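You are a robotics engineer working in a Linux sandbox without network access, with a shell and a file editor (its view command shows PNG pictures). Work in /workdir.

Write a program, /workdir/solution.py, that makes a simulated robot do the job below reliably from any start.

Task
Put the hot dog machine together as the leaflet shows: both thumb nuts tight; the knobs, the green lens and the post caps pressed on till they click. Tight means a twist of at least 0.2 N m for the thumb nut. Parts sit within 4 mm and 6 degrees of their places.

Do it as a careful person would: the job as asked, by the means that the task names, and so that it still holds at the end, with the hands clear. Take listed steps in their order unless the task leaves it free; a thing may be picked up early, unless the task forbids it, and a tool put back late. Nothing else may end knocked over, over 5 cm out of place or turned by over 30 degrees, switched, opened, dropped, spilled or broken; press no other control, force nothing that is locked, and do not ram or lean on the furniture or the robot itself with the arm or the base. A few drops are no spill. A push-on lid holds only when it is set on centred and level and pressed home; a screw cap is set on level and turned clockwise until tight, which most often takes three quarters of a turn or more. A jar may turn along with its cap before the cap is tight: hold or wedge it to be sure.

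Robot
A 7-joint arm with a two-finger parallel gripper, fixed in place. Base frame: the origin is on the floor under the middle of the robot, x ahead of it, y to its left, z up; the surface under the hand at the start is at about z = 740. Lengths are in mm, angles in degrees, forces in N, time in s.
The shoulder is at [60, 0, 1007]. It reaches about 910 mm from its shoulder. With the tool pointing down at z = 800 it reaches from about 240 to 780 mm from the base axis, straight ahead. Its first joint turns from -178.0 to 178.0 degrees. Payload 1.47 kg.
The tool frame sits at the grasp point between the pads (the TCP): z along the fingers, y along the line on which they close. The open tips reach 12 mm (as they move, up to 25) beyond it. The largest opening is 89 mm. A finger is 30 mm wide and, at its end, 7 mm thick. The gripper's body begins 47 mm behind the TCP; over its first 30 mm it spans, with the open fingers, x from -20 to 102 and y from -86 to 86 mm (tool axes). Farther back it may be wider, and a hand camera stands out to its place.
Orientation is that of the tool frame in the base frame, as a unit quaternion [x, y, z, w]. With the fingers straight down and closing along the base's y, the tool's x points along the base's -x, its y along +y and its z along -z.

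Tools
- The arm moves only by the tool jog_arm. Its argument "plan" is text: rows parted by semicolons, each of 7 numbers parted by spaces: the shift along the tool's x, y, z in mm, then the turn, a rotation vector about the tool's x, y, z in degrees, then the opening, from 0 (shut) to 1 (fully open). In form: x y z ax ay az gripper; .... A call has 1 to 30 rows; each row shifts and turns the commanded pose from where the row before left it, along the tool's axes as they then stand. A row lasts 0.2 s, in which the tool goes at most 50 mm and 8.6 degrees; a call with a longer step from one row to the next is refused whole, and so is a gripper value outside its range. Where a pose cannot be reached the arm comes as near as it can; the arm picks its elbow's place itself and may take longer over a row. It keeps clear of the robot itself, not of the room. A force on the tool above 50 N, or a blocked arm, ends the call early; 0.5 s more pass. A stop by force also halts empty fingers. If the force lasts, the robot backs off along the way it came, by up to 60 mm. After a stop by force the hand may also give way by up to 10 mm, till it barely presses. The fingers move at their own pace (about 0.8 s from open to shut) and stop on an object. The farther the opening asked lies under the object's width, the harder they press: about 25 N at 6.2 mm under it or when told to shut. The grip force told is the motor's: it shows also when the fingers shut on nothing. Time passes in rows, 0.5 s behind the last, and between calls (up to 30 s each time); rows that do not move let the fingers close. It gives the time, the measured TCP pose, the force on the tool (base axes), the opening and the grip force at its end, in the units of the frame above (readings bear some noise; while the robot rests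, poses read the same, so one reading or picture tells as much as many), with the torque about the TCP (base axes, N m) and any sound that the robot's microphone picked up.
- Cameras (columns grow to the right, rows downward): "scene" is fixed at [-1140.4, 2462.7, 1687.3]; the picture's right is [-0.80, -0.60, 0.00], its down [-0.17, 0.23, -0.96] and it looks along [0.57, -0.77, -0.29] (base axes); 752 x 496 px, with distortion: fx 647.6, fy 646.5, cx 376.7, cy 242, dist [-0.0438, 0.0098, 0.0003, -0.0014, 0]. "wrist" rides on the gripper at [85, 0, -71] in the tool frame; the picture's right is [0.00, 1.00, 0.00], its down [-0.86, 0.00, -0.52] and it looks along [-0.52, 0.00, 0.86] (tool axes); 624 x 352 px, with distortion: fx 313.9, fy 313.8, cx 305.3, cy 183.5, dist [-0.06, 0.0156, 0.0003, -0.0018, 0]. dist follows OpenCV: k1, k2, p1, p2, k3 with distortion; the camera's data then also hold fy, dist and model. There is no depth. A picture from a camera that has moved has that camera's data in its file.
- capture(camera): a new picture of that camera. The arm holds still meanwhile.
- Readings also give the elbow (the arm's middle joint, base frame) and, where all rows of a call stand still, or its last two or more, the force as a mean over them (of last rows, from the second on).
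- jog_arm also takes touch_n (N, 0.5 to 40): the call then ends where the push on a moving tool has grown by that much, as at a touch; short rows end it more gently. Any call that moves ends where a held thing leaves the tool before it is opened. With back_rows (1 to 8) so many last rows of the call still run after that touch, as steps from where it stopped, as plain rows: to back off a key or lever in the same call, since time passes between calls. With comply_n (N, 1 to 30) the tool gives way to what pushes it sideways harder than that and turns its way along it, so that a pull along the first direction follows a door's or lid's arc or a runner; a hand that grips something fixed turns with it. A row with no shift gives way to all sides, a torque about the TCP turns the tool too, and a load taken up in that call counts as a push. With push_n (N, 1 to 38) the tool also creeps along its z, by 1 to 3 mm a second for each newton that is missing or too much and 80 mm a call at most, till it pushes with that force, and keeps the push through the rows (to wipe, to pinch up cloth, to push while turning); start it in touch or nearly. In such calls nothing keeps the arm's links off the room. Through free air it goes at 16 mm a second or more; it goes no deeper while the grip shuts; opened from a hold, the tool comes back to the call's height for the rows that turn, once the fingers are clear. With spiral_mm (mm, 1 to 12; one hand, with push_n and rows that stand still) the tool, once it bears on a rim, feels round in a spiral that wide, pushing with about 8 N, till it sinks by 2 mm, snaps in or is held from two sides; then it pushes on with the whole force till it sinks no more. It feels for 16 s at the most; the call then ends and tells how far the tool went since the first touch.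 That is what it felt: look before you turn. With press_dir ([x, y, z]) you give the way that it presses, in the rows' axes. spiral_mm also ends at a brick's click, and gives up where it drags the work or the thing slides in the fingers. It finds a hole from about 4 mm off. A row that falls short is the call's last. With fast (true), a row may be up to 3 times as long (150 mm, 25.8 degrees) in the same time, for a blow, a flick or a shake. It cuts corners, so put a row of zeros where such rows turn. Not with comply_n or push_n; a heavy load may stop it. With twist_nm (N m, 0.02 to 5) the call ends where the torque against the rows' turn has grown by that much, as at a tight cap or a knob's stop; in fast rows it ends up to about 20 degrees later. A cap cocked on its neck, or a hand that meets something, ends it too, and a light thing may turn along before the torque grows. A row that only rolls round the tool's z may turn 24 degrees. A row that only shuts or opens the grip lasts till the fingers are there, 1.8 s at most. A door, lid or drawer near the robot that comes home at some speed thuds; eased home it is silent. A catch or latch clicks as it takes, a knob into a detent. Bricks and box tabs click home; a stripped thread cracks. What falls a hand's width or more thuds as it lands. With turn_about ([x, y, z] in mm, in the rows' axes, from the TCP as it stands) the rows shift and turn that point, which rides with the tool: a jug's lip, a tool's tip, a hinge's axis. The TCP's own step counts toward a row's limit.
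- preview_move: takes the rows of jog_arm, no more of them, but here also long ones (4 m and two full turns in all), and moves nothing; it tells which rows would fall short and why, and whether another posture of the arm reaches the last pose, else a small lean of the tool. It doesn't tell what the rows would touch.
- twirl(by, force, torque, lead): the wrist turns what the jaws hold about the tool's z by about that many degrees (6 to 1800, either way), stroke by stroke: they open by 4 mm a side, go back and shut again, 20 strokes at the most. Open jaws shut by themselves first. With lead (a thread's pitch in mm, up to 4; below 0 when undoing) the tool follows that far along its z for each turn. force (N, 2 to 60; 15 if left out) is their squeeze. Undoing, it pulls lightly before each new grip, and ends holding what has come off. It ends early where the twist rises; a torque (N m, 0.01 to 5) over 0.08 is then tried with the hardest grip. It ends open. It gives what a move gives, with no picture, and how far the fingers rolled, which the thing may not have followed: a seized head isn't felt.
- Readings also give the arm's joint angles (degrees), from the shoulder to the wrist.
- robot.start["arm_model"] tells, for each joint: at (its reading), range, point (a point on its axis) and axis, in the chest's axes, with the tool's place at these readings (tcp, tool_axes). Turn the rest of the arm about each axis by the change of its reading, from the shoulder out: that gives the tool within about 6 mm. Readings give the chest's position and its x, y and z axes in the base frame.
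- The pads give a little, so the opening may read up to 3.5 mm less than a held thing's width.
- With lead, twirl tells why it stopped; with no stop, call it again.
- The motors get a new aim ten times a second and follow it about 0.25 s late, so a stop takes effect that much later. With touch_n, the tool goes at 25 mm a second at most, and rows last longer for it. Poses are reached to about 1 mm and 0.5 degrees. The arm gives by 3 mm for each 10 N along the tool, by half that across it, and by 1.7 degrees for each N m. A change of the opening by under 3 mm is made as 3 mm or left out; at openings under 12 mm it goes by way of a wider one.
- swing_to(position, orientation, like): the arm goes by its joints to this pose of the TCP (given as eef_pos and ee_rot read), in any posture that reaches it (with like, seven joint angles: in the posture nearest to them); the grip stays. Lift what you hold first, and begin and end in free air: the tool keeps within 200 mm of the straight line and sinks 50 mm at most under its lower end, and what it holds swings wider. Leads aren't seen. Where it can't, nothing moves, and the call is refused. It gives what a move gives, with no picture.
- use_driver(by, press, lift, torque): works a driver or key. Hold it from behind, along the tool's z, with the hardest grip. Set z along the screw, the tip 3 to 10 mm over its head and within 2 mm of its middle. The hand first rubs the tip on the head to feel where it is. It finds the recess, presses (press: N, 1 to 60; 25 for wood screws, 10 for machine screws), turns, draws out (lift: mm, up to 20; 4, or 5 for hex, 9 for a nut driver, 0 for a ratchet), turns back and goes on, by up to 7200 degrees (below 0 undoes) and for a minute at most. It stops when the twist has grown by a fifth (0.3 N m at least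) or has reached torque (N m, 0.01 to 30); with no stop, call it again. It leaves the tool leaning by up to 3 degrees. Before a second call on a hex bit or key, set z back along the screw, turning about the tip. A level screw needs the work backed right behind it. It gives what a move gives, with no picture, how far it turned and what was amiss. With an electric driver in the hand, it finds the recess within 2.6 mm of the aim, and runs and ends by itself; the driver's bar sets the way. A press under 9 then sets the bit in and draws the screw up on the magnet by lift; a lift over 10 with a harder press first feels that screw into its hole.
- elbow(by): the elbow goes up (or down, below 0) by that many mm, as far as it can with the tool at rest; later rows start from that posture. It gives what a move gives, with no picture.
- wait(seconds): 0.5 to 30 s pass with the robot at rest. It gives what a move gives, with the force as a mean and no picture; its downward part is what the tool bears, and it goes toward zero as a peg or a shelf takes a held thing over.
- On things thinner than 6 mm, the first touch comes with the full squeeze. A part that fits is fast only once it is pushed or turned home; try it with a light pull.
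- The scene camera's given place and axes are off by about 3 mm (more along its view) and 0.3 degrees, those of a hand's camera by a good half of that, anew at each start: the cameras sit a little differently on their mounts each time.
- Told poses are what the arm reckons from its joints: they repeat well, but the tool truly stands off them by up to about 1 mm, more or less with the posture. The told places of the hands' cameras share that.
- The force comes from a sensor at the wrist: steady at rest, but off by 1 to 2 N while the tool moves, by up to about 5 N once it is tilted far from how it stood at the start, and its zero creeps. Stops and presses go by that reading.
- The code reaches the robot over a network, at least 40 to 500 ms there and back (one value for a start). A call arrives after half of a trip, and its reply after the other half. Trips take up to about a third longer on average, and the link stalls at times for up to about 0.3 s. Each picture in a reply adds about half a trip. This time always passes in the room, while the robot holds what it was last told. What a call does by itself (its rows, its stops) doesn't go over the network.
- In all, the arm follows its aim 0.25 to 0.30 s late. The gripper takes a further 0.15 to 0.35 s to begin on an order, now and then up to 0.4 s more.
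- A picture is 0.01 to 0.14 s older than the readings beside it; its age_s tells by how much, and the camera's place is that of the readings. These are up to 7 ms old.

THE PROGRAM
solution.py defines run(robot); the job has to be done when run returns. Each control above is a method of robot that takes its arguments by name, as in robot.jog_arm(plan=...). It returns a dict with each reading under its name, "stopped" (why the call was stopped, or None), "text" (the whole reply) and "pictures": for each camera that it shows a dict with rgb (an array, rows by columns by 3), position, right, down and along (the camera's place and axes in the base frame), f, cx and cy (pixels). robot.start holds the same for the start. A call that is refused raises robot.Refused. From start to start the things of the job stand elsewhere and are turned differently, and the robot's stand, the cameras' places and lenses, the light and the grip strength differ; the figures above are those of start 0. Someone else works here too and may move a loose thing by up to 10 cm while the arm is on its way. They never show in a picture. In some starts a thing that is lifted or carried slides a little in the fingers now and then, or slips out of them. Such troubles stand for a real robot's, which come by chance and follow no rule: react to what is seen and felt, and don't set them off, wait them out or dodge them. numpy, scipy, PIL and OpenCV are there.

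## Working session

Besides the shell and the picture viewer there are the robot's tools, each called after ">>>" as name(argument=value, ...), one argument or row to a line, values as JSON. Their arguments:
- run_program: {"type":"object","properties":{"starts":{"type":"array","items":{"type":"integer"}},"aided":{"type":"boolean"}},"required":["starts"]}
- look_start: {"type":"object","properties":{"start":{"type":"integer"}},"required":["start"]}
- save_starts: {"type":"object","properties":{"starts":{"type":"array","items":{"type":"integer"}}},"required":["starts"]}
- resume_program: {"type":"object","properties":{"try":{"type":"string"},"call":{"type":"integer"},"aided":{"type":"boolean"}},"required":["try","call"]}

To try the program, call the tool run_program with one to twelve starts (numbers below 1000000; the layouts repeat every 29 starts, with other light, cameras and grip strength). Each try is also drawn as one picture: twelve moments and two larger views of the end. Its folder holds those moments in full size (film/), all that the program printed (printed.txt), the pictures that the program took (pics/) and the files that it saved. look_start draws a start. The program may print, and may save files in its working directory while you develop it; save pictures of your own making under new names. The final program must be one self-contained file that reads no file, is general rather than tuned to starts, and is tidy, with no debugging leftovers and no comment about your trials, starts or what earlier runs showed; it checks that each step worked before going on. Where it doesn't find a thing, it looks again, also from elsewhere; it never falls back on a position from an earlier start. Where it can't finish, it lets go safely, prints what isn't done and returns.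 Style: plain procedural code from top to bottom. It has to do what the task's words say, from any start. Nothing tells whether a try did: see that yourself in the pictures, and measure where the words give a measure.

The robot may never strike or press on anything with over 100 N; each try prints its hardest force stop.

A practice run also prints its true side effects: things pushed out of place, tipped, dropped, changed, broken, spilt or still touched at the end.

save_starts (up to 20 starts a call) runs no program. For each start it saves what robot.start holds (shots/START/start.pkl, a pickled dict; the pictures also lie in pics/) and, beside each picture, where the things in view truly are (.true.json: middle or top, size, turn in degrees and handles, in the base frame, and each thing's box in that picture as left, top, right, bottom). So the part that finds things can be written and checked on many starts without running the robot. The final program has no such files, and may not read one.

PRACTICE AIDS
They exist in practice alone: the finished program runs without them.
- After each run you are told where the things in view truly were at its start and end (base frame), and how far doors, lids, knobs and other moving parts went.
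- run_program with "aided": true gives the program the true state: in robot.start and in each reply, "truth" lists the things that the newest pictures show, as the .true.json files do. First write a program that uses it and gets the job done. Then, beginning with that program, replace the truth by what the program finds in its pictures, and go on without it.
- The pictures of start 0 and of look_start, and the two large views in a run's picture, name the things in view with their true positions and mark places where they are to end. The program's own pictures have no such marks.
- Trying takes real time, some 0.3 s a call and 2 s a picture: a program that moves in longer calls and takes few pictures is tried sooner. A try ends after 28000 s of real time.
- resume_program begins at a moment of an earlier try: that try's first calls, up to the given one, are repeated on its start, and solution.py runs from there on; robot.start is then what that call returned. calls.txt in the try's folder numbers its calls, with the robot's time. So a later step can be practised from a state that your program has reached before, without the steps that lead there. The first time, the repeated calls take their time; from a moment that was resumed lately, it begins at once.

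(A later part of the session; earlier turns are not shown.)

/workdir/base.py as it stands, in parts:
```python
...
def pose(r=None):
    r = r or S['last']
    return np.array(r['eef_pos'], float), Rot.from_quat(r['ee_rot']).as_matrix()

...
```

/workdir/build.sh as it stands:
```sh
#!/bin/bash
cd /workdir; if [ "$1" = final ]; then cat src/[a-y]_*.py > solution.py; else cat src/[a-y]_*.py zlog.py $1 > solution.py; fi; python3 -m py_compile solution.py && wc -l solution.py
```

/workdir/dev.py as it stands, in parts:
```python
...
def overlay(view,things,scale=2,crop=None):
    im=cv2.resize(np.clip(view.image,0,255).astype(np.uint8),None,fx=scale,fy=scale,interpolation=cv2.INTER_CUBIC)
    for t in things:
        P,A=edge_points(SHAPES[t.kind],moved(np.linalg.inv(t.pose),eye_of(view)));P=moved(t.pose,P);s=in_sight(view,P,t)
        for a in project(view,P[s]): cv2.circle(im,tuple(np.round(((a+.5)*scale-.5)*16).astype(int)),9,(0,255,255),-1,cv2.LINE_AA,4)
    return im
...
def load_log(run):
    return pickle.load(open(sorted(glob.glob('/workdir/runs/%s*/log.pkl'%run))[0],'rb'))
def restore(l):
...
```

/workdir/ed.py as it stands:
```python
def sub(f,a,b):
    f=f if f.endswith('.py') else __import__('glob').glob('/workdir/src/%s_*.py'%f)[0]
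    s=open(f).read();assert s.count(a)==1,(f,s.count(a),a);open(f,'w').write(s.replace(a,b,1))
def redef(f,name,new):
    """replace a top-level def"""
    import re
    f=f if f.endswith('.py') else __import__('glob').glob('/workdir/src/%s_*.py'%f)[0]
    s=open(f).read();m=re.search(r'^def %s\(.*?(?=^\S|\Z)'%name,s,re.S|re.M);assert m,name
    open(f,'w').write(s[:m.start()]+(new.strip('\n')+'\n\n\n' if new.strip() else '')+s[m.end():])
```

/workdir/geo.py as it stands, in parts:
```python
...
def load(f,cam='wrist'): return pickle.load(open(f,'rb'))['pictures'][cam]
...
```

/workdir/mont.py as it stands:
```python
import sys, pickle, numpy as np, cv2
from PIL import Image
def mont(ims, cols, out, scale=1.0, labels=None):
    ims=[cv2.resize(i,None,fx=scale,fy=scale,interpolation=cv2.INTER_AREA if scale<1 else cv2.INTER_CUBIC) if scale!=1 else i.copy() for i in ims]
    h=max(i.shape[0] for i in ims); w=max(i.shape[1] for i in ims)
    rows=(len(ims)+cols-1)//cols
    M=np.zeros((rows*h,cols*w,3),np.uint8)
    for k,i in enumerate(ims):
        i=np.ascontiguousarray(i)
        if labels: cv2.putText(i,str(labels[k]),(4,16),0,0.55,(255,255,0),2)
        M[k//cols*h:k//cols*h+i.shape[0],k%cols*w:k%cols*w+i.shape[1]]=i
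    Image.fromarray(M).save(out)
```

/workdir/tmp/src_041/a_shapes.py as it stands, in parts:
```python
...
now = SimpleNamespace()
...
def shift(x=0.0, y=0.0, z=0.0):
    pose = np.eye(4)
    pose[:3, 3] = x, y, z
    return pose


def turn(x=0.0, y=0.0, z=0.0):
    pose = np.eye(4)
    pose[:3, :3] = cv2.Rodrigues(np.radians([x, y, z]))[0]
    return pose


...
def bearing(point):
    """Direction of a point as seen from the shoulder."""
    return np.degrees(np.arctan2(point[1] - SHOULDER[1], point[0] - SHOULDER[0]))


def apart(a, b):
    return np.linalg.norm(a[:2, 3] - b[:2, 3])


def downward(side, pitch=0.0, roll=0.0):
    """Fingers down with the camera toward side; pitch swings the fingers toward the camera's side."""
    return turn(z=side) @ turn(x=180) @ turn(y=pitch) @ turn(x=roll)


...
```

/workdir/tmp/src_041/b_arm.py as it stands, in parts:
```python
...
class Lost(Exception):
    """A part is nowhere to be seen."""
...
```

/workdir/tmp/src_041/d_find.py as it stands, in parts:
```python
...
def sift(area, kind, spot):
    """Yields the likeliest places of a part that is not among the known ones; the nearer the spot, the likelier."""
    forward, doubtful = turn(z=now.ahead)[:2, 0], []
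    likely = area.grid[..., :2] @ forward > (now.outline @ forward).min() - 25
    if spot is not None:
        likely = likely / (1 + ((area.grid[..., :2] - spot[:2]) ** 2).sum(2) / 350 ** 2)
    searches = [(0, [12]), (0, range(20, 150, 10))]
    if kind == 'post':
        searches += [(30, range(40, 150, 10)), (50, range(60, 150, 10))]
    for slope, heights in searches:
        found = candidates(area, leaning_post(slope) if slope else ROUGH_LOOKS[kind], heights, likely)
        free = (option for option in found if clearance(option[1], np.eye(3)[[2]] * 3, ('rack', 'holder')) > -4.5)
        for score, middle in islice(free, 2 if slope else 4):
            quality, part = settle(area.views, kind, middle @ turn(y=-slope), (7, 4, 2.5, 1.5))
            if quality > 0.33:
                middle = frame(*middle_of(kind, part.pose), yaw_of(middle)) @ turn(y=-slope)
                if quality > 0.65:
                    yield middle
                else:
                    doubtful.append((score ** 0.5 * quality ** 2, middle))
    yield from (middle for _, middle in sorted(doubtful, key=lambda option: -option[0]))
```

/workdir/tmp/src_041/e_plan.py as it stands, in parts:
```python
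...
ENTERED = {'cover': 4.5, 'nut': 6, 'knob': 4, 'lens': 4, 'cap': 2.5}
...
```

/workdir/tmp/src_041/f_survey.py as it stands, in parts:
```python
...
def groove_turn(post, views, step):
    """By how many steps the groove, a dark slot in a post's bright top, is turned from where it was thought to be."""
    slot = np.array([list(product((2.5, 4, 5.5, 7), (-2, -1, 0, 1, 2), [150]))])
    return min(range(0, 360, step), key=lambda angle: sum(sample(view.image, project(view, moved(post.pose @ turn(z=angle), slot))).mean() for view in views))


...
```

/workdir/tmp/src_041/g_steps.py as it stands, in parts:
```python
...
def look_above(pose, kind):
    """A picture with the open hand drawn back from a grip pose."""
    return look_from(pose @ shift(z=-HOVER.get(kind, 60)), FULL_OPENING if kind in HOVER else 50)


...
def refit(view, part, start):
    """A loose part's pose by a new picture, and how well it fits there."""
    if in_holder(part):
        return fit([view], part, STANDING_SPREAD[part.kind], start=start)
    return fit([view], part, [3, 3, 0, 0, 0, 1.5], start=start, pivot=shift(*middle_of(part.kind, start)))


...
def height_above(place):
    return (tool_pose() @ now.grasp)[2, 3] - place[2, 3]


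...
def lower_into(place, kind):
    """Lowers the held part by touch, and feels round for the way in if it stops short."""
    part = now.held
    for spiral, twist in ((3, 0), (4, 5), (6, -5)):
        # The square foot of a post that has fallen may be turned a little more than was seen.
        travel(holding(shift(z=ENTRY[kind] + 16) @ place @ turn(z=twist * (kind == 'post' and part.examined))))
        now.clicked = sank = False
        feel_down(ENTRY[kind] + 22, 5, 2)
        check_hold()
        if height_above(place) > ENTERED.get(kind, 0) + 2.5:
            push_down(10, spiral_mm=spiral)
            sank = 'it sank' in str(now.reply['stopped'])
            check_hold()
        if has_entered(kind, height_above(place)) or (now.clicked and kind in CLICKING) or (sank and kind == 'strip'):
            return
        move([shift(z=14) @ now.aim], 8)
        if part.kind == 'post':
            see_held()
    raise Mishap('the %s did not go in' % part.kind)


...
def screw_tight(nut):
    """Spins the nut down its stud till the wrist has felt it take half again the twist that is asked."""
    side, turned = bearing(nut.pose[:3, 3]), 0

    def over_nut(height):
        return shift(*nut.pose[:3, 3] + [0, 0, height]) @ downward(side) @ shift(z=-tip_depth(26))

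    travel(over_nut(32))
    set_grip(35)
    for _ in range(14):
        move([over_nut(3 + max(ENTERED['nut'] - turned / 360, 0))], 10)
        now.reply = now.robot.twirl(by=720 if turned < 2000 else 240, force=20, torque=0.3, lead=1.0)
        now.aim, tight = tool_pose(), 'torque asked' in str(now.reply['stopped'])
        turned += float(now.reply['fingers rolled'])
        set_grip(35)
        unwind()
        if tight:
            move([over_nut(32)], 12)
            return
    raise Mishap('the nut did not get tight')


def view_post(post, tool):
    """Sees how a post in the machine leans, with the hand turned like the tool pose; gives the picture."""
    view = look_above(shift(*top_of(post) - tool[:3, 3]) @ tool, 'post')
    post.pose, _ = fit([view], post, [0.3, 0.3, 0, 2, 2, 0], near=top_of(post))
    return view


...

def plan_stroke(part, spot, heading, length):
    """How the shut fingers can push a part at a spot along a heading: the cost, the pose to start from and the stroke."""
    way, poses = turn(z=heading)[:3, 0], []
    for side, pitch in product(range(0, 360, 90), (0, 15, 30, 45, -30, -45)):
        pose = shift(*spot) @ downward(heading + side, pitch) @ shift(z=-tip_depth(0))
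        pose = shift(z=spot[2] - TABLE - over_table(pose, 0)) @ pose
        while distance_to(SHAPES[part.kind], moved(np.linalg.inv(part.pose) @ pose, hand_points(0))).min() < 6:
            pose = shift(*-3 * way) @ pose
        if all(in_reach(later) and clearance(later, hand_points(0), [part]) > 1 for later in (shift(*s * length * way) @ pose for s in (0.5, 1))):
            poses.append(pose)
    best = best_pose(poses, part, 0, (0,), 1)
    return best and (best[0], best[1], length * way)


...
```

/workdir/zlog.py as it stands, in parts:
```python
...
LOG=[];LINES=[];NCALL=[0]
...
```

```bash
cd /workdir && for s in 219 204 209; do echo "=== $s"; awk '/== tray/{p=1} /== strip/{p=0} p' runs/042_start$s/notes.txt | grep -v -E "straighten|REFUSED" | cut -c1-190 | sed 's/; the commanded pose.*{/ {/'; done; python3 - <<'E'
import pickle,glob,numpy as np
for f in sorted(glob.glob('runs/0[2-4]*/log.pkl')):
    L=pickle.load(open(f,'rb'))
    if not L or not L[0]['truth']: continue
    ms=[];ts=[]
    for l in L:
        if not any(k=='tray' and d for k,p,h,d in l['things']): continue
        for t in l['truth'] or []:
            if t['name']=='grease tray': ts.append(np.r_[t['centre'],t['yaw']])
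        ms=[p for k,p,h,d in l['things'] if k=='machine']
    if ts:
        t=ts[0];m=ms[0];d=(t[:3]-m[:3,3])@m[:3,:3]
        print(f[5:-8],d.round(1)[:2],round((t[3]-np.degrees(np.arctan2(m[1,0],m[0,0]))+90)%180-90,1),end=' | ')
E
```

```text
=== 219
 50  115 == tray at [520. 125. 740.] cost 5.4 open 28 roll 30 85 lean 0 0 fit_part
 53  130   fit refit tray v18 [-1.8 -1.   0.   0.   0.  -0. ] q1.10
 57  135   fit refit tray v19 [ 0.2  0.2  0.   0.   0.  -0.1] q0.55
 59  138   held 12.0 F [0.1, 0.1, -3.6]
 62  151    feel_down True [ 0.5 -0.4  4.8 -0.2  0.   0.1]
 63  151    . jog_arm {'push_n': 10, 'spiral_mm': 3}   {'the tool went since the first touch': [-2.4, -1.7, -0.8]} F [2.1, -1.1, 4.6] M [0.0, 0.1, -0.18] open 12.0
 63  168    push_down None [ 1.1  1.7  3.9 -0.1 -0.   0.6]
 68  176    feel_down True excess -0.4
=== 204
 56  138 == tray at [ 400. -340.  740.] cost 5.4 open 28 roll 46 -77 lean 0 0 fit_part
 59  154   fit refit tray v18 [0.5 0.4 0.  0.  0.  0. ] q0.94
 63  160   fit refit tray v19 [ 0.3 -0.4  0.   0.   0.   0. ] q0.66
 65  163   held 11.9 F [0.0, 0.2, -2.9]
 68  176    feel_down True [-0.5  1.   4.1 -0.   0.1  0.2]
 69  176    . jog_arm {'push_n': 10, 'spiral_mm': 3}   {'the tool went since the first touch': [-1.8, -3.8, -0.6]} F [4.6, 12.3, 1.6] M [0.08, -0.02, -0.79] open 12.2
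 69  194    push_down None [ 3.6 -0.4  3.5  0.2  0.   2.6]
 74  201    feel_down True excess -0.2
=== 209
 56  132 == tray at [ 414. -271.  740.] cost 5.5 open 28 roll 43 -88 lean 0 0 fit_part
 59  148   fit refit tray v18 [-1.  -0.6  0.   0.   0.  -0.1] q0.88
 63  154   fit refit tray v19 [ 0.5  2.   0.   0.   0.  -1.8] q0.10
 63  154 !! MISHAP the tray is not where it was tool [ 413. -271.  772.] open 27.7
 84  195  examine tray [ 349. -272.  753.] v23 True [ 349. -272.  753.] yaw 6 tilt 0 True q1.19
 84  195 == tray at [ 349. -272.  740.] cost 9.3 open 28 roll 49 92 lean 0 0 fit_part
 87  204   fit refit tray v26 [ 0.7 -0.1  0.   0.   0.  -0. ] q0.97
 91  210   fit refit tray v27 [-1.   0.   0.   0.   0.  -0.1] q0.73
 93  213   held 12.0 F [0.0, -0.1, -3.2]
 95  224    feel_down True [ 0.8 -0.7  0.   0.1  0.  -0.1]
100  232    feel_down True excess -0.2
020_start0 [-0.7  0.4] 0.2 | 020_start1 [-0.6 -1. ] -0.5 | 020_start24 [1.5 0.9] -0.6 | 020_start3 [-0.1  0.9] -0.5 | 021_start0 [-0.7  1.2] 0.2 | 021_start1 [0.4 0. ] 0.6 | 021_start24 [1.6 1. ] 0.4 | 021_start3 [ 0.7 -0.1] -0.5 | 022_start0 [0.3 1.2] 0.1 | 022_start1 [-1.7 -0.8] 0.5 | 022_start16 [0.1 0.7] 0.0 | 022_start24 [2.7 1.1] 0.4 | 022_start3 [-1.3 -5.1] 0.5 | 022_start5 [-0.5 -0.8] -0.7 | 023_start0 [-0.7  0.2] 0.2 | 023_start19 [1.3 0.9] 0.3 | 023_start23 [-0.3  0.4] 0.5 | 023_start3 [ 0.8 -0.1] -0.5 | 023_start5 [ 0.9 -0.7] 0.3 | 023_start8 [2.4 0.6] -0.1 | 024_start2 [0.8 0.5] 0.4 | 024_start9 [1.2 0.5] 0.4 | 026_start100 [ 0.7 -0. ] -0.4 | 026_start101 [2.  0.2] -0.5 | 026_start102 [-0.2  0.4] -0.5 | 026_start104 [-1.6  0.1] 0.2 | 026_start91 [-1.4  1.9] -0.4 | 026_start97 [2.5 0.2] -0.4 | 026_start98 [0.2 0.5] 0.2 | 026_start99 [2.2 0.8] -0.6 | 027_start104 [-0.6 -0. ] 0.2 | 027_start105 [1.  0.4] 0.3 |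 027_start107 [0.8 0.8] -0.1 | 027_start108 [-2.4  0.6] -0.2 | 027_start109 [-0.9  1.3] -0.4 | 027_start112 [ 1.1 -0. ] 0.0 | 027_start113 [-1.5  0.5] -0.3 | 027_start114 [0.8 1.3] -0.3 | 027_start115 [-0.4 -0.1] -0.1 | 027_start97 [0.5 0.1] -0.4 | 028_start113 [-1.4 -1.5] 0.7 | 029_start113 [-1.4 -1.5] 0.7 | 030_start105 [2.  0.3] 0.3 | 031_start105 [2.  0.3] 0.3 | 034_start105 [2.  0.3] 0.3 | 035_start105 [2.  0.3] 0.3 | 036_start105 [2.  0.3] 0.3 | 037_start115 [-0.3  0.9] -0.1 | 038_start115 [-0.3  0.9] -0.1 | 039_start145 [0.3 1. ] 0.2 | 039_start148 [1.  0.9] 0.4 | 039_start149 [-0.8  0.9] -0.5 | 039_start150 [-0.5 -0.5] 0.4 | 039_start152 [1.  1.5] -0.3 | 039_start153 [0.4 2.1] -0.2 | 039_start157 [-1.9 -0.4] -0.5 | 039_start158 [1.  0.2] -0.4 | 039_start164 [-2.3  1.3] 0.3 | 039_start165 [0.5 1.5] -0.1 | 040_start164 [-2.3  1.3] 0.3 | 041_start145 [-2.6  1.1] 0.2 | 041_start164 [-0.1  0.4] 0.3 | 
```

```bash
cd /workdir && for s in 039_start164 041_start164 041_start145 039_start145 039_start153 026_start97 027_start108 026_start99; do echo "=== $s"; awk '/== tray/{p=1} /== strip/{p=0} p' runs/$s/notes.txt | grep -v -E "straighten|REFUSED|held" | cut -c1-150 | sed 's/; the commanded pose.*{/ {/'; done
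```

```text
=== 039_start164
 49  114 == tray at [ 432. -321.  740.] cost 5.5 open 28 roll 42 -86 lean 0 0 fit_part
 55  134   fit refit tray v18 [0.3 0.1 0.  0.  0.  0. ] q1.00
 59  141   fit refit tray v19 [ 0.6 -0.2  0.   0.   0.  -0.1] q0.73
 64  157    feel_down True [ 0.   0.5 -0.1 -0.1 -0.   0.2]
 69  164    feel_down True excess -0.4
=== 041_start164
 49  116 == tray at [ 433. -320.  740.] cost 5.5 open 28 roll 42 -86 lean 0 0 fit_part
 55  137   fit refit tray v18 [-1.3 -0.2  0.   0.   0.  -0. ] q0.91
 59  142   fit refit tray v19 [ 0.4 -0.4  0.   0.   0.  -0. ] q0.77
 64  158    feel_down True [-0.2 -0.1 -0.2 -0.   0.   0.1]
 66  161   press lean 0 -> 0
 69  166    feel_down True excess -0.3
=== 041_start145
 46  123 == tray at [ 409. -186.  740.] cost 5.3 open 28 roll 31 71 lean 0 0 fit_part
 49  140   fit refit tray v18 [ 0.1 -0.2  0.   0.   0.   0. ] q1.02
 53  147   fit refit tray v19 [-1.4  0.1  0.   0.   0.  -0. ] q0.70
 57  164    feel_down True [ 0.8 -0.3  0.2  0.  -0.2 -0.1]
 59  167   press lean 0 -> 0
 62  172    feel_down True excess -0.7
=== 039_start145
 54  138 == tray at [ 409. -186.  740.] cost 5.3 open 28 roll 31 71 lean 0 0 fit_part
 57  156   fit refit tray v18 [-0.1 -0.1  0.   0.   0.  -0.1] q0.90
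 61  162   fit refit tray v19 [ 0.7 -0.1  0.   0.   0.  -0. ] q0.82
 65  178    feel_down True [-0.2 -0.4 -0.   0.1 -0.  -0.3]
 70  186    feel_down True excess -0.7
=== 039_start153
 50  124 == tray at [ 402. -229.  740.] cost 5.4 open 28 roll 34 81 lean 0 0 fit_part
 56  147   fit refit tray v18 [-1.5  0.4  0.   0.   0.   0.1] q0.97
 60  153   fit refit tray v19 [ 0.6  0.1  0.   0.   0.  -0.2] q0.70
 65  170    feel_down True [ 0.6 -0.6  0.  -0.  -0.2 -0. ]
 70  179    feel_down True excess -0.5
=== 026_start97
 58  152 == tray at [ 363. -385.  740.] cost 5.5 open 28 roll 49 -78 lean 0 0 fit_part
 61  166   fit refit tray v18 [1.2 0.7 0.  0.  0.  0.2] q0.92
 65  172   fit refit tray v19 [ 0.6  0.1  0.   0.   0.  -0.1] q0.75
 70  190    feel_down True [ 0.3  0.4 -0.1  0.1  0.   0.2]
 75  198    feel_down True excess -0.0
=== 027_start108
 52  136 == tray at [ 406. -328.  740.] cost 5.5 open 28 roll 44 -85 lean 0 0 fit_part
 58  156   fit refit tray v18 [-0.  -1.8  0.   0.   0.   0. ] q0.96
 62  163   fit refit tray v19 [ 1.  -0.2  0.   0.   0.   0. ] q0.81
 67  182    feel_down True [-0.4 -0.2  0.1 -0.   0.   0. ]
 72  190    feel_down True excess -0.3
=== 026_start99
 52  147 == tray at [ 403. -329.  740.] cost 5.5 open 28 roll 44 -83 lean 0 0 fit_part
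 58  168   fit refit tray v18 [-1.5  0.5  0.   0.   0.  -0. ] q0.98
 62  176   fit refit tray v19 [1.3 0.5 0.  0.  0.  0.2] q0.77
 67  195    feel_down True [-0.6  0.3 -0.2 -0.1  0.1 -0.1]
 72  204    feel_down True excess -0.5
```

```bash
cd /workdir && cat tmp/stop_extra.py; python3 - <<'E'
from ed import *
sub('g',"""        if height_above(place) > ENTERED.get(kind, 0) + 2.5:
""","""        if height_above(place) > ENTERED.get(kind, 0) + (12 if kind == 'tray' else 2.5):
""")
sub('g',"""        if kind == 'post':
            part.pose = plan.place @ turn(z=groove_turn(part, [view_post(part, downward(bearing(place[:3, 3])))], 90))
        part.square, part.examined, now.target = True, True, None
        part.done = kind != 'post' or np.allclose(part.pose, place)
""","""        part.done, part.square, part.examined, now.target = looks_right(plan, place), True, True, None
""")
sub('g',"""def plan_stroke(part""",'''def looks_right(plan, place):
    """Sees what can't be felt: whether the tray lies in the middle of its well, and a post's groove faces the other post."""
    part = plan.part
    if part.kind == 'tray':
        part.pose, _ = refit(look_above(plan.place @ plan.hand, 'tray'), part, plan.place)
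        return apart(part.pose, place) < 2 + 0.4 * now.daring
    if part.kind == 'post':
        part.pose = plan.place @ turn(z=groove_turn(part, [view_post(part, downward(bearing(place[:3, 3])))], 90))
        return np.allclose(part.pose, place)
    return True


def plan_stroke(part''')
sub('g',"""take half again the twist that is asked.""","""take well over the twist that is asked.""")
sub('g',"""force=20, torque=0.3, lead=1.0)""","""force=20, torque=0.3 if turned < 2700 else 0.25, lead=1.0)""")
E
cat > tmp/tray_extra.py <<'E'
_do=do_step
def do_step(kind,place):
    if kind!='tray': raise Lost('enough')
    return _do(kind,place)
_li=lower_into;FIRST=[1]
def lower_into(place,kind):
    if FIRST: FIRST.pop();a=np.random.default_rng().uniform(0,6.3);place=shift(3*np.cos(a),3*np.sin(a))@place
    _li(place,kind)
_lr=looks_right
def looks_right(plan,place):
    r=_lr(plan,place);m=now.machine.pose
    T=[t for t in LOG[-1]['truth'] if t['name']=='grease tray'][0];M=[t for l in LOG for t in l['truth'] or [] if t['name']=='hot dog machine'][-1]
    print('tray seen',((plan.part.pose[:3,3]-m[:3,3])@m[:3,:3])[:2],'true',((T['centre']-m[:3,3])@m[:3,:3])[:2],'machine',((M['centre']-m[:3,3])@m[:3,:3])[:2],r,[l for l in LINES if 'refit' in l][-1][-6:]);return r
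E
./build.sh tmp/tray_extra.py
```

```text
_do=do_step
def do_step(kind,place):
    if kind==STOP: raise Lost('enough')
    return _do(kind,place)
STOP='strip'
1762 solution.py
```

>>> run_program(
  starts=[204,219,164,145,153,97],
  aided=true,
)

```text
start 204: the program ran to its end; ended at 255 s after 109 calls; force stops 0; side effects: none; picture: runs/043_start204/film.png
truly, at the start (base frame, mm): hot dog machine middle [408.0, -46.0, 800.0], turned 94.0 degrees; grease tray middle [399.0, -339.0, 753.0], turned 1.0 degrees; steel roller middle [397.0, 368.0, 764.0], turned 1.0 degrees; steel roller middle [397.0, 326.0, 764.0], turned 1.0 degrees; steel roller middle [398.0, 282.0, 764.0], turned 1.0 degrees; steel roller middle [398.0, 236.0, 764.0], turned 1.0 degrees; steel roller middle [399.0, 192.0, 764.0], turned 1.0 degrees; bearing strip middle [350.0, 424.0, 754.0], turned -89.0 degrees; bearing cover middle [416.0, -474.0, 751.0], turned -88.0 degrees; guard post middle [591.0, 142.0, 823.0], turned 91.0 degrees; bearing strip middle [434.0, 519.0, 754.0], turned 132.0 degrees; bearing cover middle [376.0, -535.0, 751.0], turned -90.0 degrees; guard post middle [595.0, -232.0, 823.0], turned -89.0 degrees; guard pane middle [595.0, -45.0, 804.0], turned -89.0 degrees; thumb nut middle [556.0, -447.0, 747.0], turned 153.0 degrees; heat knob middle [695.0, -106.0, 750.0], turned 62.0 degrees
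truly, at the end (base frame, mm): hot dog machine middle [408.0, -46.0, 800.0], turned 94.0 degrees; grease tray middle [377.0, -48.0, 803.0], turned -86.0 degrees; steel roller middle [397.0, 368.0, 764.0], turned 1.0 degrees; steel roller middle [397.0, 326.0, 764.0], turned 1.0 degrees; steel roller middle [398.0, 282.0, 764.0], turned 1.0 degrees; steel roller middle [398.0, 236.0, 764.0], turned 1.0 degrees; steel roller middle [399.0, 192.0, 764.0], turned 1.0 degrees; bearing strip middle [350.0, 424.0, 754.0], turned -89.0 degrees; bearing cover middle [416.0, -474.0, 751.0], turned -88.0 degrees; guard post middle [591.0, 142.0, 823.0], turned 91.0 degrees; bearing strip middle [434.0, 519.0, 754.0], turned 132.0 degrees; bearing cover middle [376.0, -535.0, 751.0], turned -90.0 degrees; guard post middle [595.0, -232.0, 823.0], turned -89.0 degrees; guard pane middle [595.0, -45.0, 804.0], turned -89.0 degrees; thumb nut middle [556.0, -447.0, 747.0], turned 153.0 degrees; heat knob middle [695.0, -106.0, 750.0], turned 62.0 degrees
Trouble: the arm was stopped on its way
tray seen [ 0.7 -1.1] true [ 0.6 -0.5] machine [  0.1 -31.6] True  q1.03
Trouble: enough
Not done: strip, strip, roller, roller, roller, roller, roller, cover, cover, nut, nut, lens, knob, knob, post, post, pane, cap, cap
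done 1 calls 109 pics 29 cpu 98

start 219: the program ran to its end; ended at 202 s after 94 calls; force stops 0; side effects: none; picture: runs/043_start219/film.png
truly, at the start (base frame, mm): hot dog machine middle [330.0, 314.0, 800.0], turned -46.0 degrees; grease tray middle [520.0, 124.0, 753.0], turned 45.0 degrees; steel roller middle [54.0, 594.0, 764.0], turned 46.0 degrees; steel roller middle [-66.0, 740.0, 752.0], turned 48.0 degrees; steel roller middle [117.0, 535.0, 764.0], turned 46.0 degrees; steel roller middle [150.0, 503.0, 764.0], turned 46.0 degrees; steel roller middle [182.0, 473.0, 764.0], turned 46.0 degrees; bearing strip middle [-74.0, 604.0, 754.0], turned 140.0 degrees; bearing cover middle [667.0, 48.0, 751.0], turned -29.0 degrees; guard post middle [317.0, 601.0, 823.0], turned 134.0 degrees; bearing strip middle [-60.0, 675.0, 754.0], turned -45.0 degrees; bearing cover middle [744.0, -91.0, 751.0], turned -48.0 degrees; guard post middle [579.0, 334.0, 823.0], turned -46.0 degrees; guard pane middle [450.0, 469.0, 804.0], turned -46.0 degrees; thumb nut middle [672.0, 430.0, 747.0], turned 28.0 degrees; heat knob middle [424.0, 588.0, 750.0], turned 64.0 degrees
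truly, at the end (base frame, mm): hot dog machine middle [330.0, 314.0, 800.0], turned -46.0 degrees; grease tray middle [353.0, 338.0, 803.0], turned 134.0 degrees; steel roller middle [54.0, 594.0, 764.0], turned 46.0 degrees; steel roller middle [-66.0, 740.0, 752.0], turned 48.0 degrees; steel roller middle [117.0, 535.0, 764.0], turned 46.0 degrees; steel roller middle [150.0, 503.0, 764.0], turned 46.0 degrees; steel roller middle [182.0, 473.0, 764.0], turned 46.0 degrees; bearing strip middle [-74.0, 604.0, 754.0], turned 140.0 degrees; bearing cover middle [667.0, 48.0, 751.0], turned -29.0 degrees; guard post middle [317.0, 601.0, 823.0], turned 134.0 degrees; bearing strip middle [-60.0, 675.0, 754.0], turned -45.0 degrees; bearing cover middle [744.0, -91.0, 751.0], turned -48.0 degrees; guard post middle [579.0, 334.0, 823.0], turned -46.0 degrees; guard pane middle [450.0, 469.0, 804.0], turned -46.0 degrees; thumb nut middle [672.0, 430.0, 747.0], turned 28.0 degrees; heat knob middle [424.0, 588.0, 750.0], turned 64.0 degrees
tray seen [-0.4  3.6] true [-3.1  3.1] machine [ -0.3 -32.9] False  q1.11
tray seen [0.6 0.7] true [-1.6  0.3] machine [ -0.3 -32.9] True  q1.02
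Trouble: enough
Not done: strip, strip, roller, roller, roller, roller, roller, cover, cover, nut, nut, lens, knob, knob, post, post, pane, cap, cap
done 1 calls 94 pics 24 cpu 95

start 164: the program ran to its end; ended at 224 s after 101 calls; force stops 0; side effects: none; picture: runs/043_start164/film.png
truly, at the start (base frame, mm): hot dog machine middle [387.0, -37.0, 800.0], turned -92.0 degrees; grease tray middle [432.0, -321.0, 753.0], turned 1.0 degrees; steel roller middle [516.0, 423.0, 752.0], turned -178.0 degrees; steel roller middle [421.0, 352.0, 764.0], turned -14.0 degrees; steel roller middle [410.0, 309.0, 764.0], turned -14.0 degrees; steel roller middle [399.0, 264.0, 764.0], turned -14.0 degrees; steel roller middle [389.0, 221.0, 764.0], turned -14.0 degrees; bearing strip middle [378.0, 555.0, 754.0], turned -108.0 degrees; bearing cover middle [422.0, -462.0, 751.0], turned 96.0 degrees; guard post middle [618.0, 79.0, 823.0], turned 88.0 degrees; bearing strip middle [452.0, 485.0, 754.0], turned -82.0 degrees; bearing cover middle [326.0, -619.0, 751.0], turned -19.0 degrees; guard post middle [606.0, -294.0, 823.0], turned -92.0 degrees; guard pane middle [614.0, -108.0, 804.0], turned -92.0 degrees; thumb nut middle [679.0, -413.0, 747.0], turned 50.0 degrees; heat knob middle [683.0, -126.0, 750.0], turned 143.0 degrees
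truly, at the end (base frame, mm): hot dog machine middle [387.0, -37.0, 800.0], turned -92.0 degrees; grease tray middle [420.0, -39.0, 803.0], turned 87.0 degrees; steel roller middle [516.0, 423.0, 752.0], turned -178.0 degrees; steel roller middle [421.0, 352.0, 764.0], turned -14.0 degrees; steel roller middle [410.0, 309.0, 764.0], turned -14.0 degrees; steel roller middle [399.0, 264.0, 764.0], turned -14.0 degrees; steel roller middle [389.0, 221.0, 764.0], turned -14.0 degrees; bearing strip middle [378.0, 555.0, 754.0], turned -108.0 degrees; bearing cover middle [422.0, -462.0, 751.0], turned 96.0 degrees; guard post middle [618.0, 79.0, 823.0], turned 88.0 degrees; bearing strip middle [452.0, 485.0, 754.0], turned -82.0 degrees; bearing cover middle [326.0, -619.0, 751.0], turned -19.0 degrees; guard post middle [606.0, -294.0, 823.0], turned -92.0 degrees; guard pane middle [614.0, -108.0, 804.0], turned -92.0 degrees; thumb nut middle [679.0, -413.0, 747.0], turned 50.0 degrees; heat knob middle [683.0, -126.0, 750.0], turned 143.0 degrees
Trouble: the tray is not where it was
tray seen [0.2 0.7] true [0.8 1.4] machine [  0.1 -31.7] True  q1.15
Trouble: enough
Not done: strip, strip, roller, roller, roller, roller, roller, cover, cover, nut, nut, lens, knob, knob, post, post, pane, cap, cap
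done 1 calls 100 pics 29 cpu 98

start 145: the program ran to its end; ended at 218 s after 93 calls; force stops 0; side effects: none; picture: runs/043_start145/film.png
truly, at the start (base frame, mm): hot dog machine middle [375.0, 118.0, 800.0], turned -90.0 degrees; grease tray middle [410.0, -187.0, 753.0], turned -177.0 degrees; steel roller middle [368.0, 511.0, 764.0], turned -1.0 degrees; steel roller middle [367.0, 469.0, 764.0], turned -1.0 degrees; steel roller middle [365.0, 425.0, 764.0], turned -1.0 degrees; steel roller middle [364.0, 379.0, 764.0], turned -1.0 degrees; steel roller middle [363.0, 335.0, 764.0], turned -1.0 degrees; bearing strip middle [413.0, 700.0, 754.0], turned 80.0 degrees; bearing cover middle [404.0, -323.0, 751.0], turned -86.0 degrees; guard post middle [583.0, 334.0, 823.0], turned 96.0 degrees; bearing strip middle [349.0, 600.0, 754.0], turned 88.0 degrees; bearing cover middle [380.0, -388.0, 751.0], turned -90.0 degrees; guard post middle [624.0, -38.0, 823.0], turned -84.0 degrees; guard pane middle [606.0, 148.0, 804.0], turned -84.0 degrees; post cap middle [711.0, 56.0, 748.0], turned -7.0 degrees; heat knob middle [747.0, -130.0, 750.0], turned -63.0 degrees
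truly, at the end (base frame, mm): hot dog machine middle [375.0, 118.0, 800.0], turned -90.0 degrees; grease tray middle [408.0, 119.0, 803.0], turned -90.0 degrees; steel roller middle [368.0, 511.0, 764.0], turned -1.0 degrees; steel roller middle [367.0, 469.0, 764.0], turned -1.0 degrees; steel roller middle [365.0, 425.0, 764.0], turned -1.0 degrees; steel roller middle [364.0, 379.0, 764.0], turned -1.0 degrees; steel roller middle [363.0, 335.0, 764.0], turned -1.0 degrees; bearing strip middle [413.0, 700.0, 754.0], turned 80.0 degrees; bearing cover middle [404.0, -323.0, 751.0], turned -86.0 degrees; guard post middle [583.0, 334.0, 823.0], turned 96.0 degrees; bearing strip middle [349.0, 600.0, 754.0], turned 88.0 degrees; bearing cover middle [380.0, -388.0, 751.0], turned -90.0 degrees; guard post middle [624.0, -38.0, 823.0], turned -84.0 degrees; guard pane middle [606.0, 148.0, 804.0], turned -84.0 degrees; thumb nut middle [558.0, -469.0, 747.0], turned 118.0 degrees; heat knob middle [671.0, -139.0, 750.0], turned 147.0 degrees
tray seen [0.7 3.5] true [-1.8  4.1] machine [ -0.7 -31.9] False  q1.23
tray seen [0.5 0.7] true [-1.8  1.1] machine [ -0.7 -31.9] True  q1.02
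Trouble: enough
Not done: strip, strip, roller, roller, roller, roller, roller, cover, cover, nut, nut, lens, knob, knob, post, post, pane, cap, cap
done 1 calls 92 pics 24 cpu 94

start 153: the program ran to its end; ended at 248 s after 105 calls; force stops 0; side effects: none; picture: runs/043_start153/film.png
truly, at the start (base frame, mm): hot dog machine middle [422.0, 62.0, 800.0], turned -90.0 degrees; grease tray middle [401.0, -230.0, 753.0], turned 0.0 degrees; steel roller middle [435.0, 457.0, 764.0], turned 0.0 degrees; steel roller middle [435.0, 415.0, 764.0], turned 0.0 degrees; steel roller middle [435.0, 371.0, 764.0], turned 0.0 degrees; steel roller middle [435.0, 325.0, 764.0], turned 0.0 degrees; steel roller middle [435.0, 281.0, 764.0], turned 0.0 degrees; bearing strip middle [413.0, 522.0, 754.0], turned -97.0 degrees; bearing cover middle [381.0, -365.0, 751.0], turned -97.0 degrees; guard post middle [609.0, 218.0, 823.0], turned 89.0 degrees; bearing strip middle [486.0, 589.0, 754.0], turned -86.0 degrees; bearing cover middle [415.0, -466.0, 751.0], turned -93.0 degrees; guard post middle [600.0, -156.0, 823.0], turned -91.0 degrees; guard pane middle [607.0, 31.0, 804.0], turned -91.0 degrees; thumb nut middle [739.0, -205.0, 747.0], turned 33.0 degrees; heat knob middle [670.0, 110.0, 750.0], turned 168.0 degrees
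truly, at the end (base frame, mm): hot dog machine middle [422.0, 62.0, 800.0], turned -90.0 degrees; grease tray middle [455.0, 64.0, 803.0], turned 90.0 degrees; steel roller middle [435.0, 457.0, 764.0], turned 0.0 degrees; steel roller middle [435.0, 415.0, 764.0], turned 0.0 degrees; steel roller middle [435.0, 371.0, 764.0], turned 0.0 degrees; steel roller middle [435.0, 325.0, 764.0], turned 0.0 degrees; steel roller middle [435.0, 281.0, 764.0], turned 0.0 degrees; bearing strip middle [413.0, 522.0, 754.0], turned -97.0 degrees; bearing cover middle [381.0, -365.0, 751.0], turned -97.0 degrees; guard post middle [609.0, 218.0, 823.0], turned 89.0 degrees; bearing strip middle [486.0, 589.0, 754.0], turned -86.0 degrees; bearing cover middle [415.0, -466.0, 751.0], turned -93.0 degrees; guard post middle [600.0, -156.0, 823.0], turned -91.0 degrees; guard pane middle [607.0, 31.0, 804.0], turned -91.0 degrees; thumb nut middle [739.0, -205.0, 747.0], turned 33.0 degrees; heat knob middle [670.0, 110.0, 750.0], turned 168.0 degrees
Trouble: the arm was stopped on its way
tray seen [1.1 0.4] true [-1.5  2.1] machine [  0.4 -30.9] True  q1.05
Trouble: enough
Not done: strip, strip, roller, roller, roller, roller, roller, cover, cover, nut, nut, lens, knob, knob, post, post, pane, cap, cap
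done 1 calls 105 pics 29 cpu 100

start 97: the program ran to its end; ended at 245 s after 103 calls; force stops 0; side effects: none; picture: runs/043_start97/film.png
truly, at the start (base frame, mm): hot dog machine middle [360.0, -98.0, 800.0], turned -95.0 degrees; grease tray middle [363.0, -385.0, 753.0], turned -3.0 degrees; steel roller middle [343.0, 309.0, 764.0], turned -7.0 degrees; steel roller middle [338.0, 268.0, 764.0], turned -7.0 degrees; steel roller middle [333.0, 224.0, 764.0], turned -7.0 degrees; steel roller middle [327.0, 179.0, 764.0], turned -7.0 degrees; steel roller middle [321.0, 135.0, 764.0], turned -7.0 degrees; bearing strip middle [322.0, 383.0, 754.0], turned -90.0 degrees; bearing cover middle [332.0, -519.0, 751.0], turned -88.0 degrees; guard post middle [566.0, 53.0, 823.0], turned 86.0 degrees; bearing strip middle [290.0, 502.0, 754.0], turned -51.0 degrees; bearing cover middle [339.0, -591.0, 751.0], turned 90.0 degrees; guard post middle [543.0, -320.0, 823.0], turned -94.0 degrees; guard pane middle [557.0, -134.0, 804.0], turned -94.0 degrees; thumb nut middle [594.0, -530.0, 747.0], turned 151.0 degrees; heat knob middle [661.0, -213.0, 750.0], turned -170.0 degrees
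truly, at the end (base frame, mm): hot dog machine middle [360.0, -98.0, 800.0], turned -95.0 degrees; grease tray middle [392.0, -102.0, 803.0], turned -95.0 degrees; steel roller middle [343.0, 309.0, 764.0], turned -7.0 degrees; steel roller middle [338.0, 268.0, 764.0], turned -7.0 degrees; steel roller middle [333.0, 224.0, 764.0], turned -7.0 degrees; steel roller middle [327.0, 179.0, 764.0], turned -7.0 degrees; steel roller middle [321.0, 135.0, 764.0], turned -7.0 degrees; bearing strip middle [322.0, 383.0, 754.0], turned -90.0 degrees; bearing cover middle [332.0, -519.0, 751.0], turned -88.0 degrees; guard post middle [566.0, 53.0, 823.0], turned 86.0 degrees; bearing strip middle [290.0, 502.0, 754.0], turned -51.0 degrees; bearing cover middle [339.0, -591.0, 751.0], turned 90.0 degrees; guard post middle [543.0, -320.0, 823.0], turned -94.0 degrees; guard pane middle [557.0, -134.0, 804.0], turned -94.0 degrees; thumb nut middle [594.0, -530.0, 747.0], turned 151.0 degrees; heat knob middle [661.0, -213.0, 750.0], turned -170.0 degrees
tray seen [-1.6  1.4] true [0.4 2.1] machine [ -0.9 -32.1] False  q0.97
tray seen [ 0.7 -0.2] true [0.6 0.1] machine [ -0.9 -32.1] True  q1.14
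Trouble: enough
Not done: strip, strip, roller, roller, roller, roller, roller, cover, cover, nut, nut, lens, knob, knob, post, post, pane, cap, cap
done 1 calls 103 pics 24 cpu 94
```

```bash
cd /workdir && export OMP_NUM_THREADS=1 && cat dev.py | head -50; cat > t67.py <<'E'
from dev import *
ims=[]
for run,i in (('043_start145',-1),('043_start204',-1)):
    L=load_log(run);l=L[i];v=restore(l);tray=[t for t in now.things if t.kind=='tray'][0]
    tray.pose,q=refit(v,tray,tray.pose);print(q,l['tag'],[t for t in l['truth'] if 'tray' in t['name']])
    ims+=[cv2.resize(np.clip((v.image/255)**0.6*255,0,255).astype(np.uint8),None,fx=2,fy=2,interpolation=cv2.INTER_CUBIC),overlay(v,[tray],2)]
mont(ims,2,'tmp/a.png',1)
E
python3 t67.py
```

```text
"""offline helpers: loads the sources into this namespace"""
import glob,pickle,json,os,sys,time
for _f in sorted(glob.glob('/workdir/src/[a-y]_*.py')): exec(compile(open(_f).read(),_f,'exec'))
from mont import mont
np.set_printoptions(precision=2,suppress=True,linewidth=200)
def reset():
    now.mount=np.eye(4);now.things=[];now.held=None;now.daring=0;now.chance=np.random.default_rng(0)
def tpose(st):
    p=shift(*st['eef_pos']);p[:3,:3]=Rotation.from_quat(st['ee_rot']).as_matrix();return p
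KIND={'hot dog machine':'machine','grease tray':'tray','steel roller':'roller','bearing strip':'strip','bearing cover':'cover','guard post':'post','guard pane':'pane','thumb nut':'nut','heat knob':'knob','lamp lens':'lens','post cap':'cap','guard rest':'holder'}
def from_truth(t):
    k=KIND.get(t['name'])
    if not k: return None
    x,y,z=t['centre'];a=t['yaw']
    p={'machine':frame(x,y,740,a)@shift(y=32.5),'strip':frame(x,y,740,a+90),'roller':frame(x,y,z,a),'cover':frame(x,y,740,a+90)@shift(y=-7),'post':frame(x,y,748,a),'pane':frame(x,y,748,a)}.get(k,frame(x,y,740,a))
    return SimpleNamespace(kind=k,pose=p,done=False,raw=t)
def survey_logs():
    for f in sorted(glob.glob('/workdir/runs/009_start*/log.pkl')+glob.glob('/workdir/runs/010_start*/log.pkl')):
        L=pickle.load(open(f,'rb'))['log'];th=[]
        for l in L:
            for t in l['truth'] or []:
                o=from_truth(t)
                if o and not any(p.kind==o.kind and apart(p.pose,o.pose)<8 for p in th): th.append(o)
        vs=[]
        for l in L:
            v=make_view(l['pic'],l['state']['eef_pos'],l['state']['opening']);v.tag=l['tag'];v.q=l['state']['joint angles'];v.rgb=l['pic']['rgb'];vs.append(v)
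        yield f.split('/')[-2],vs,th
def overlay(view,things,scale=2,crop=None):
    im=cv2.resize(np.clip(view.image,0,255).astype(np.uint8),None,fx=scale,fy=scale,interpolation=cv2.INTER_CUBIC)
    for t in things:
        P,A=edge_points(SHAPES[t.kind],moved(np.linalg.inv(t.pose),eye_of(view)));P=moved(t.pose,P);s=in_sight(view,P,t)
        for a in project(view,P[s]): cv2.circle(im,tuple(np.round(((a+.5)*scale-.5)*16).astype(int)),9,(0,255,255),-1,cv2.LINE_AA,4)
    return im
reset()
def load_log(run):
    return pickle.load(open(sorted(glob.glob('/workdir/runs/%s*/log.pkl'%run))[0],'rb'))
def restore(l):
    pic=dict(l['pic']);pic['rgb']=cv2.imdecode(pic['rgb'],1)[...,::-1]
    now.mount=l['mount'];v=make_view(pic,l['tool'][:3,3],l['opening']);now.held=None;now.things=[];now.table_colour=l['colour'];v.tag=l['tag'];v.truth=l['truth']
    for k,p,h,d in l['things']:
        t=SimpleNamespace(kind=k,pose=p,done=d,square=True,examined=False);now.things.append(t)
        if k=='machine': now.machine=t
        if h: now.held=t;now.grasp=np.linalg.inv(v.tool)@p
    if hasattr(now,'machine'):
        p=now.machine.pose;now.ahead=bearing(p[:3,3])+(yaw_of(p)-bearing(p[:3,3]))%180-90
        if len(now.things)>1: now.outline=cv2.convexHull(np.vstack([moved(t.pose,skin_of(t.kind))[:,:2] for t in now.things[1:]]).astype(np.float32))
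    return v
def show(run,idx,cols=2,scale=1.5,out='/workdir/tmp/a.png',raw=False):
    L=load_log(run);ims=[];lab=[]
    for i,l in enumerate(L):
1.0265942236202459 look_from/look_above tray [{'name': 'grease tray', 'centre': [408.0, 119.0, 803.0], 'size': [242.0, 162.0, 26.0], 'yaw': -90.0, 'tilt': 0, 'foot_top_z': [790.0, 816.0]}]
1.0399656209712076 look_from/look_above tray [{'name': 'grease tray', 'centre': [377.0, -48.0, 803.0], 'size': [242.0, 162.0, 26.0], 'yaw': -86.0, 'tilt': 0, 'foot_top_z': [790.0, 816.0]}]
```

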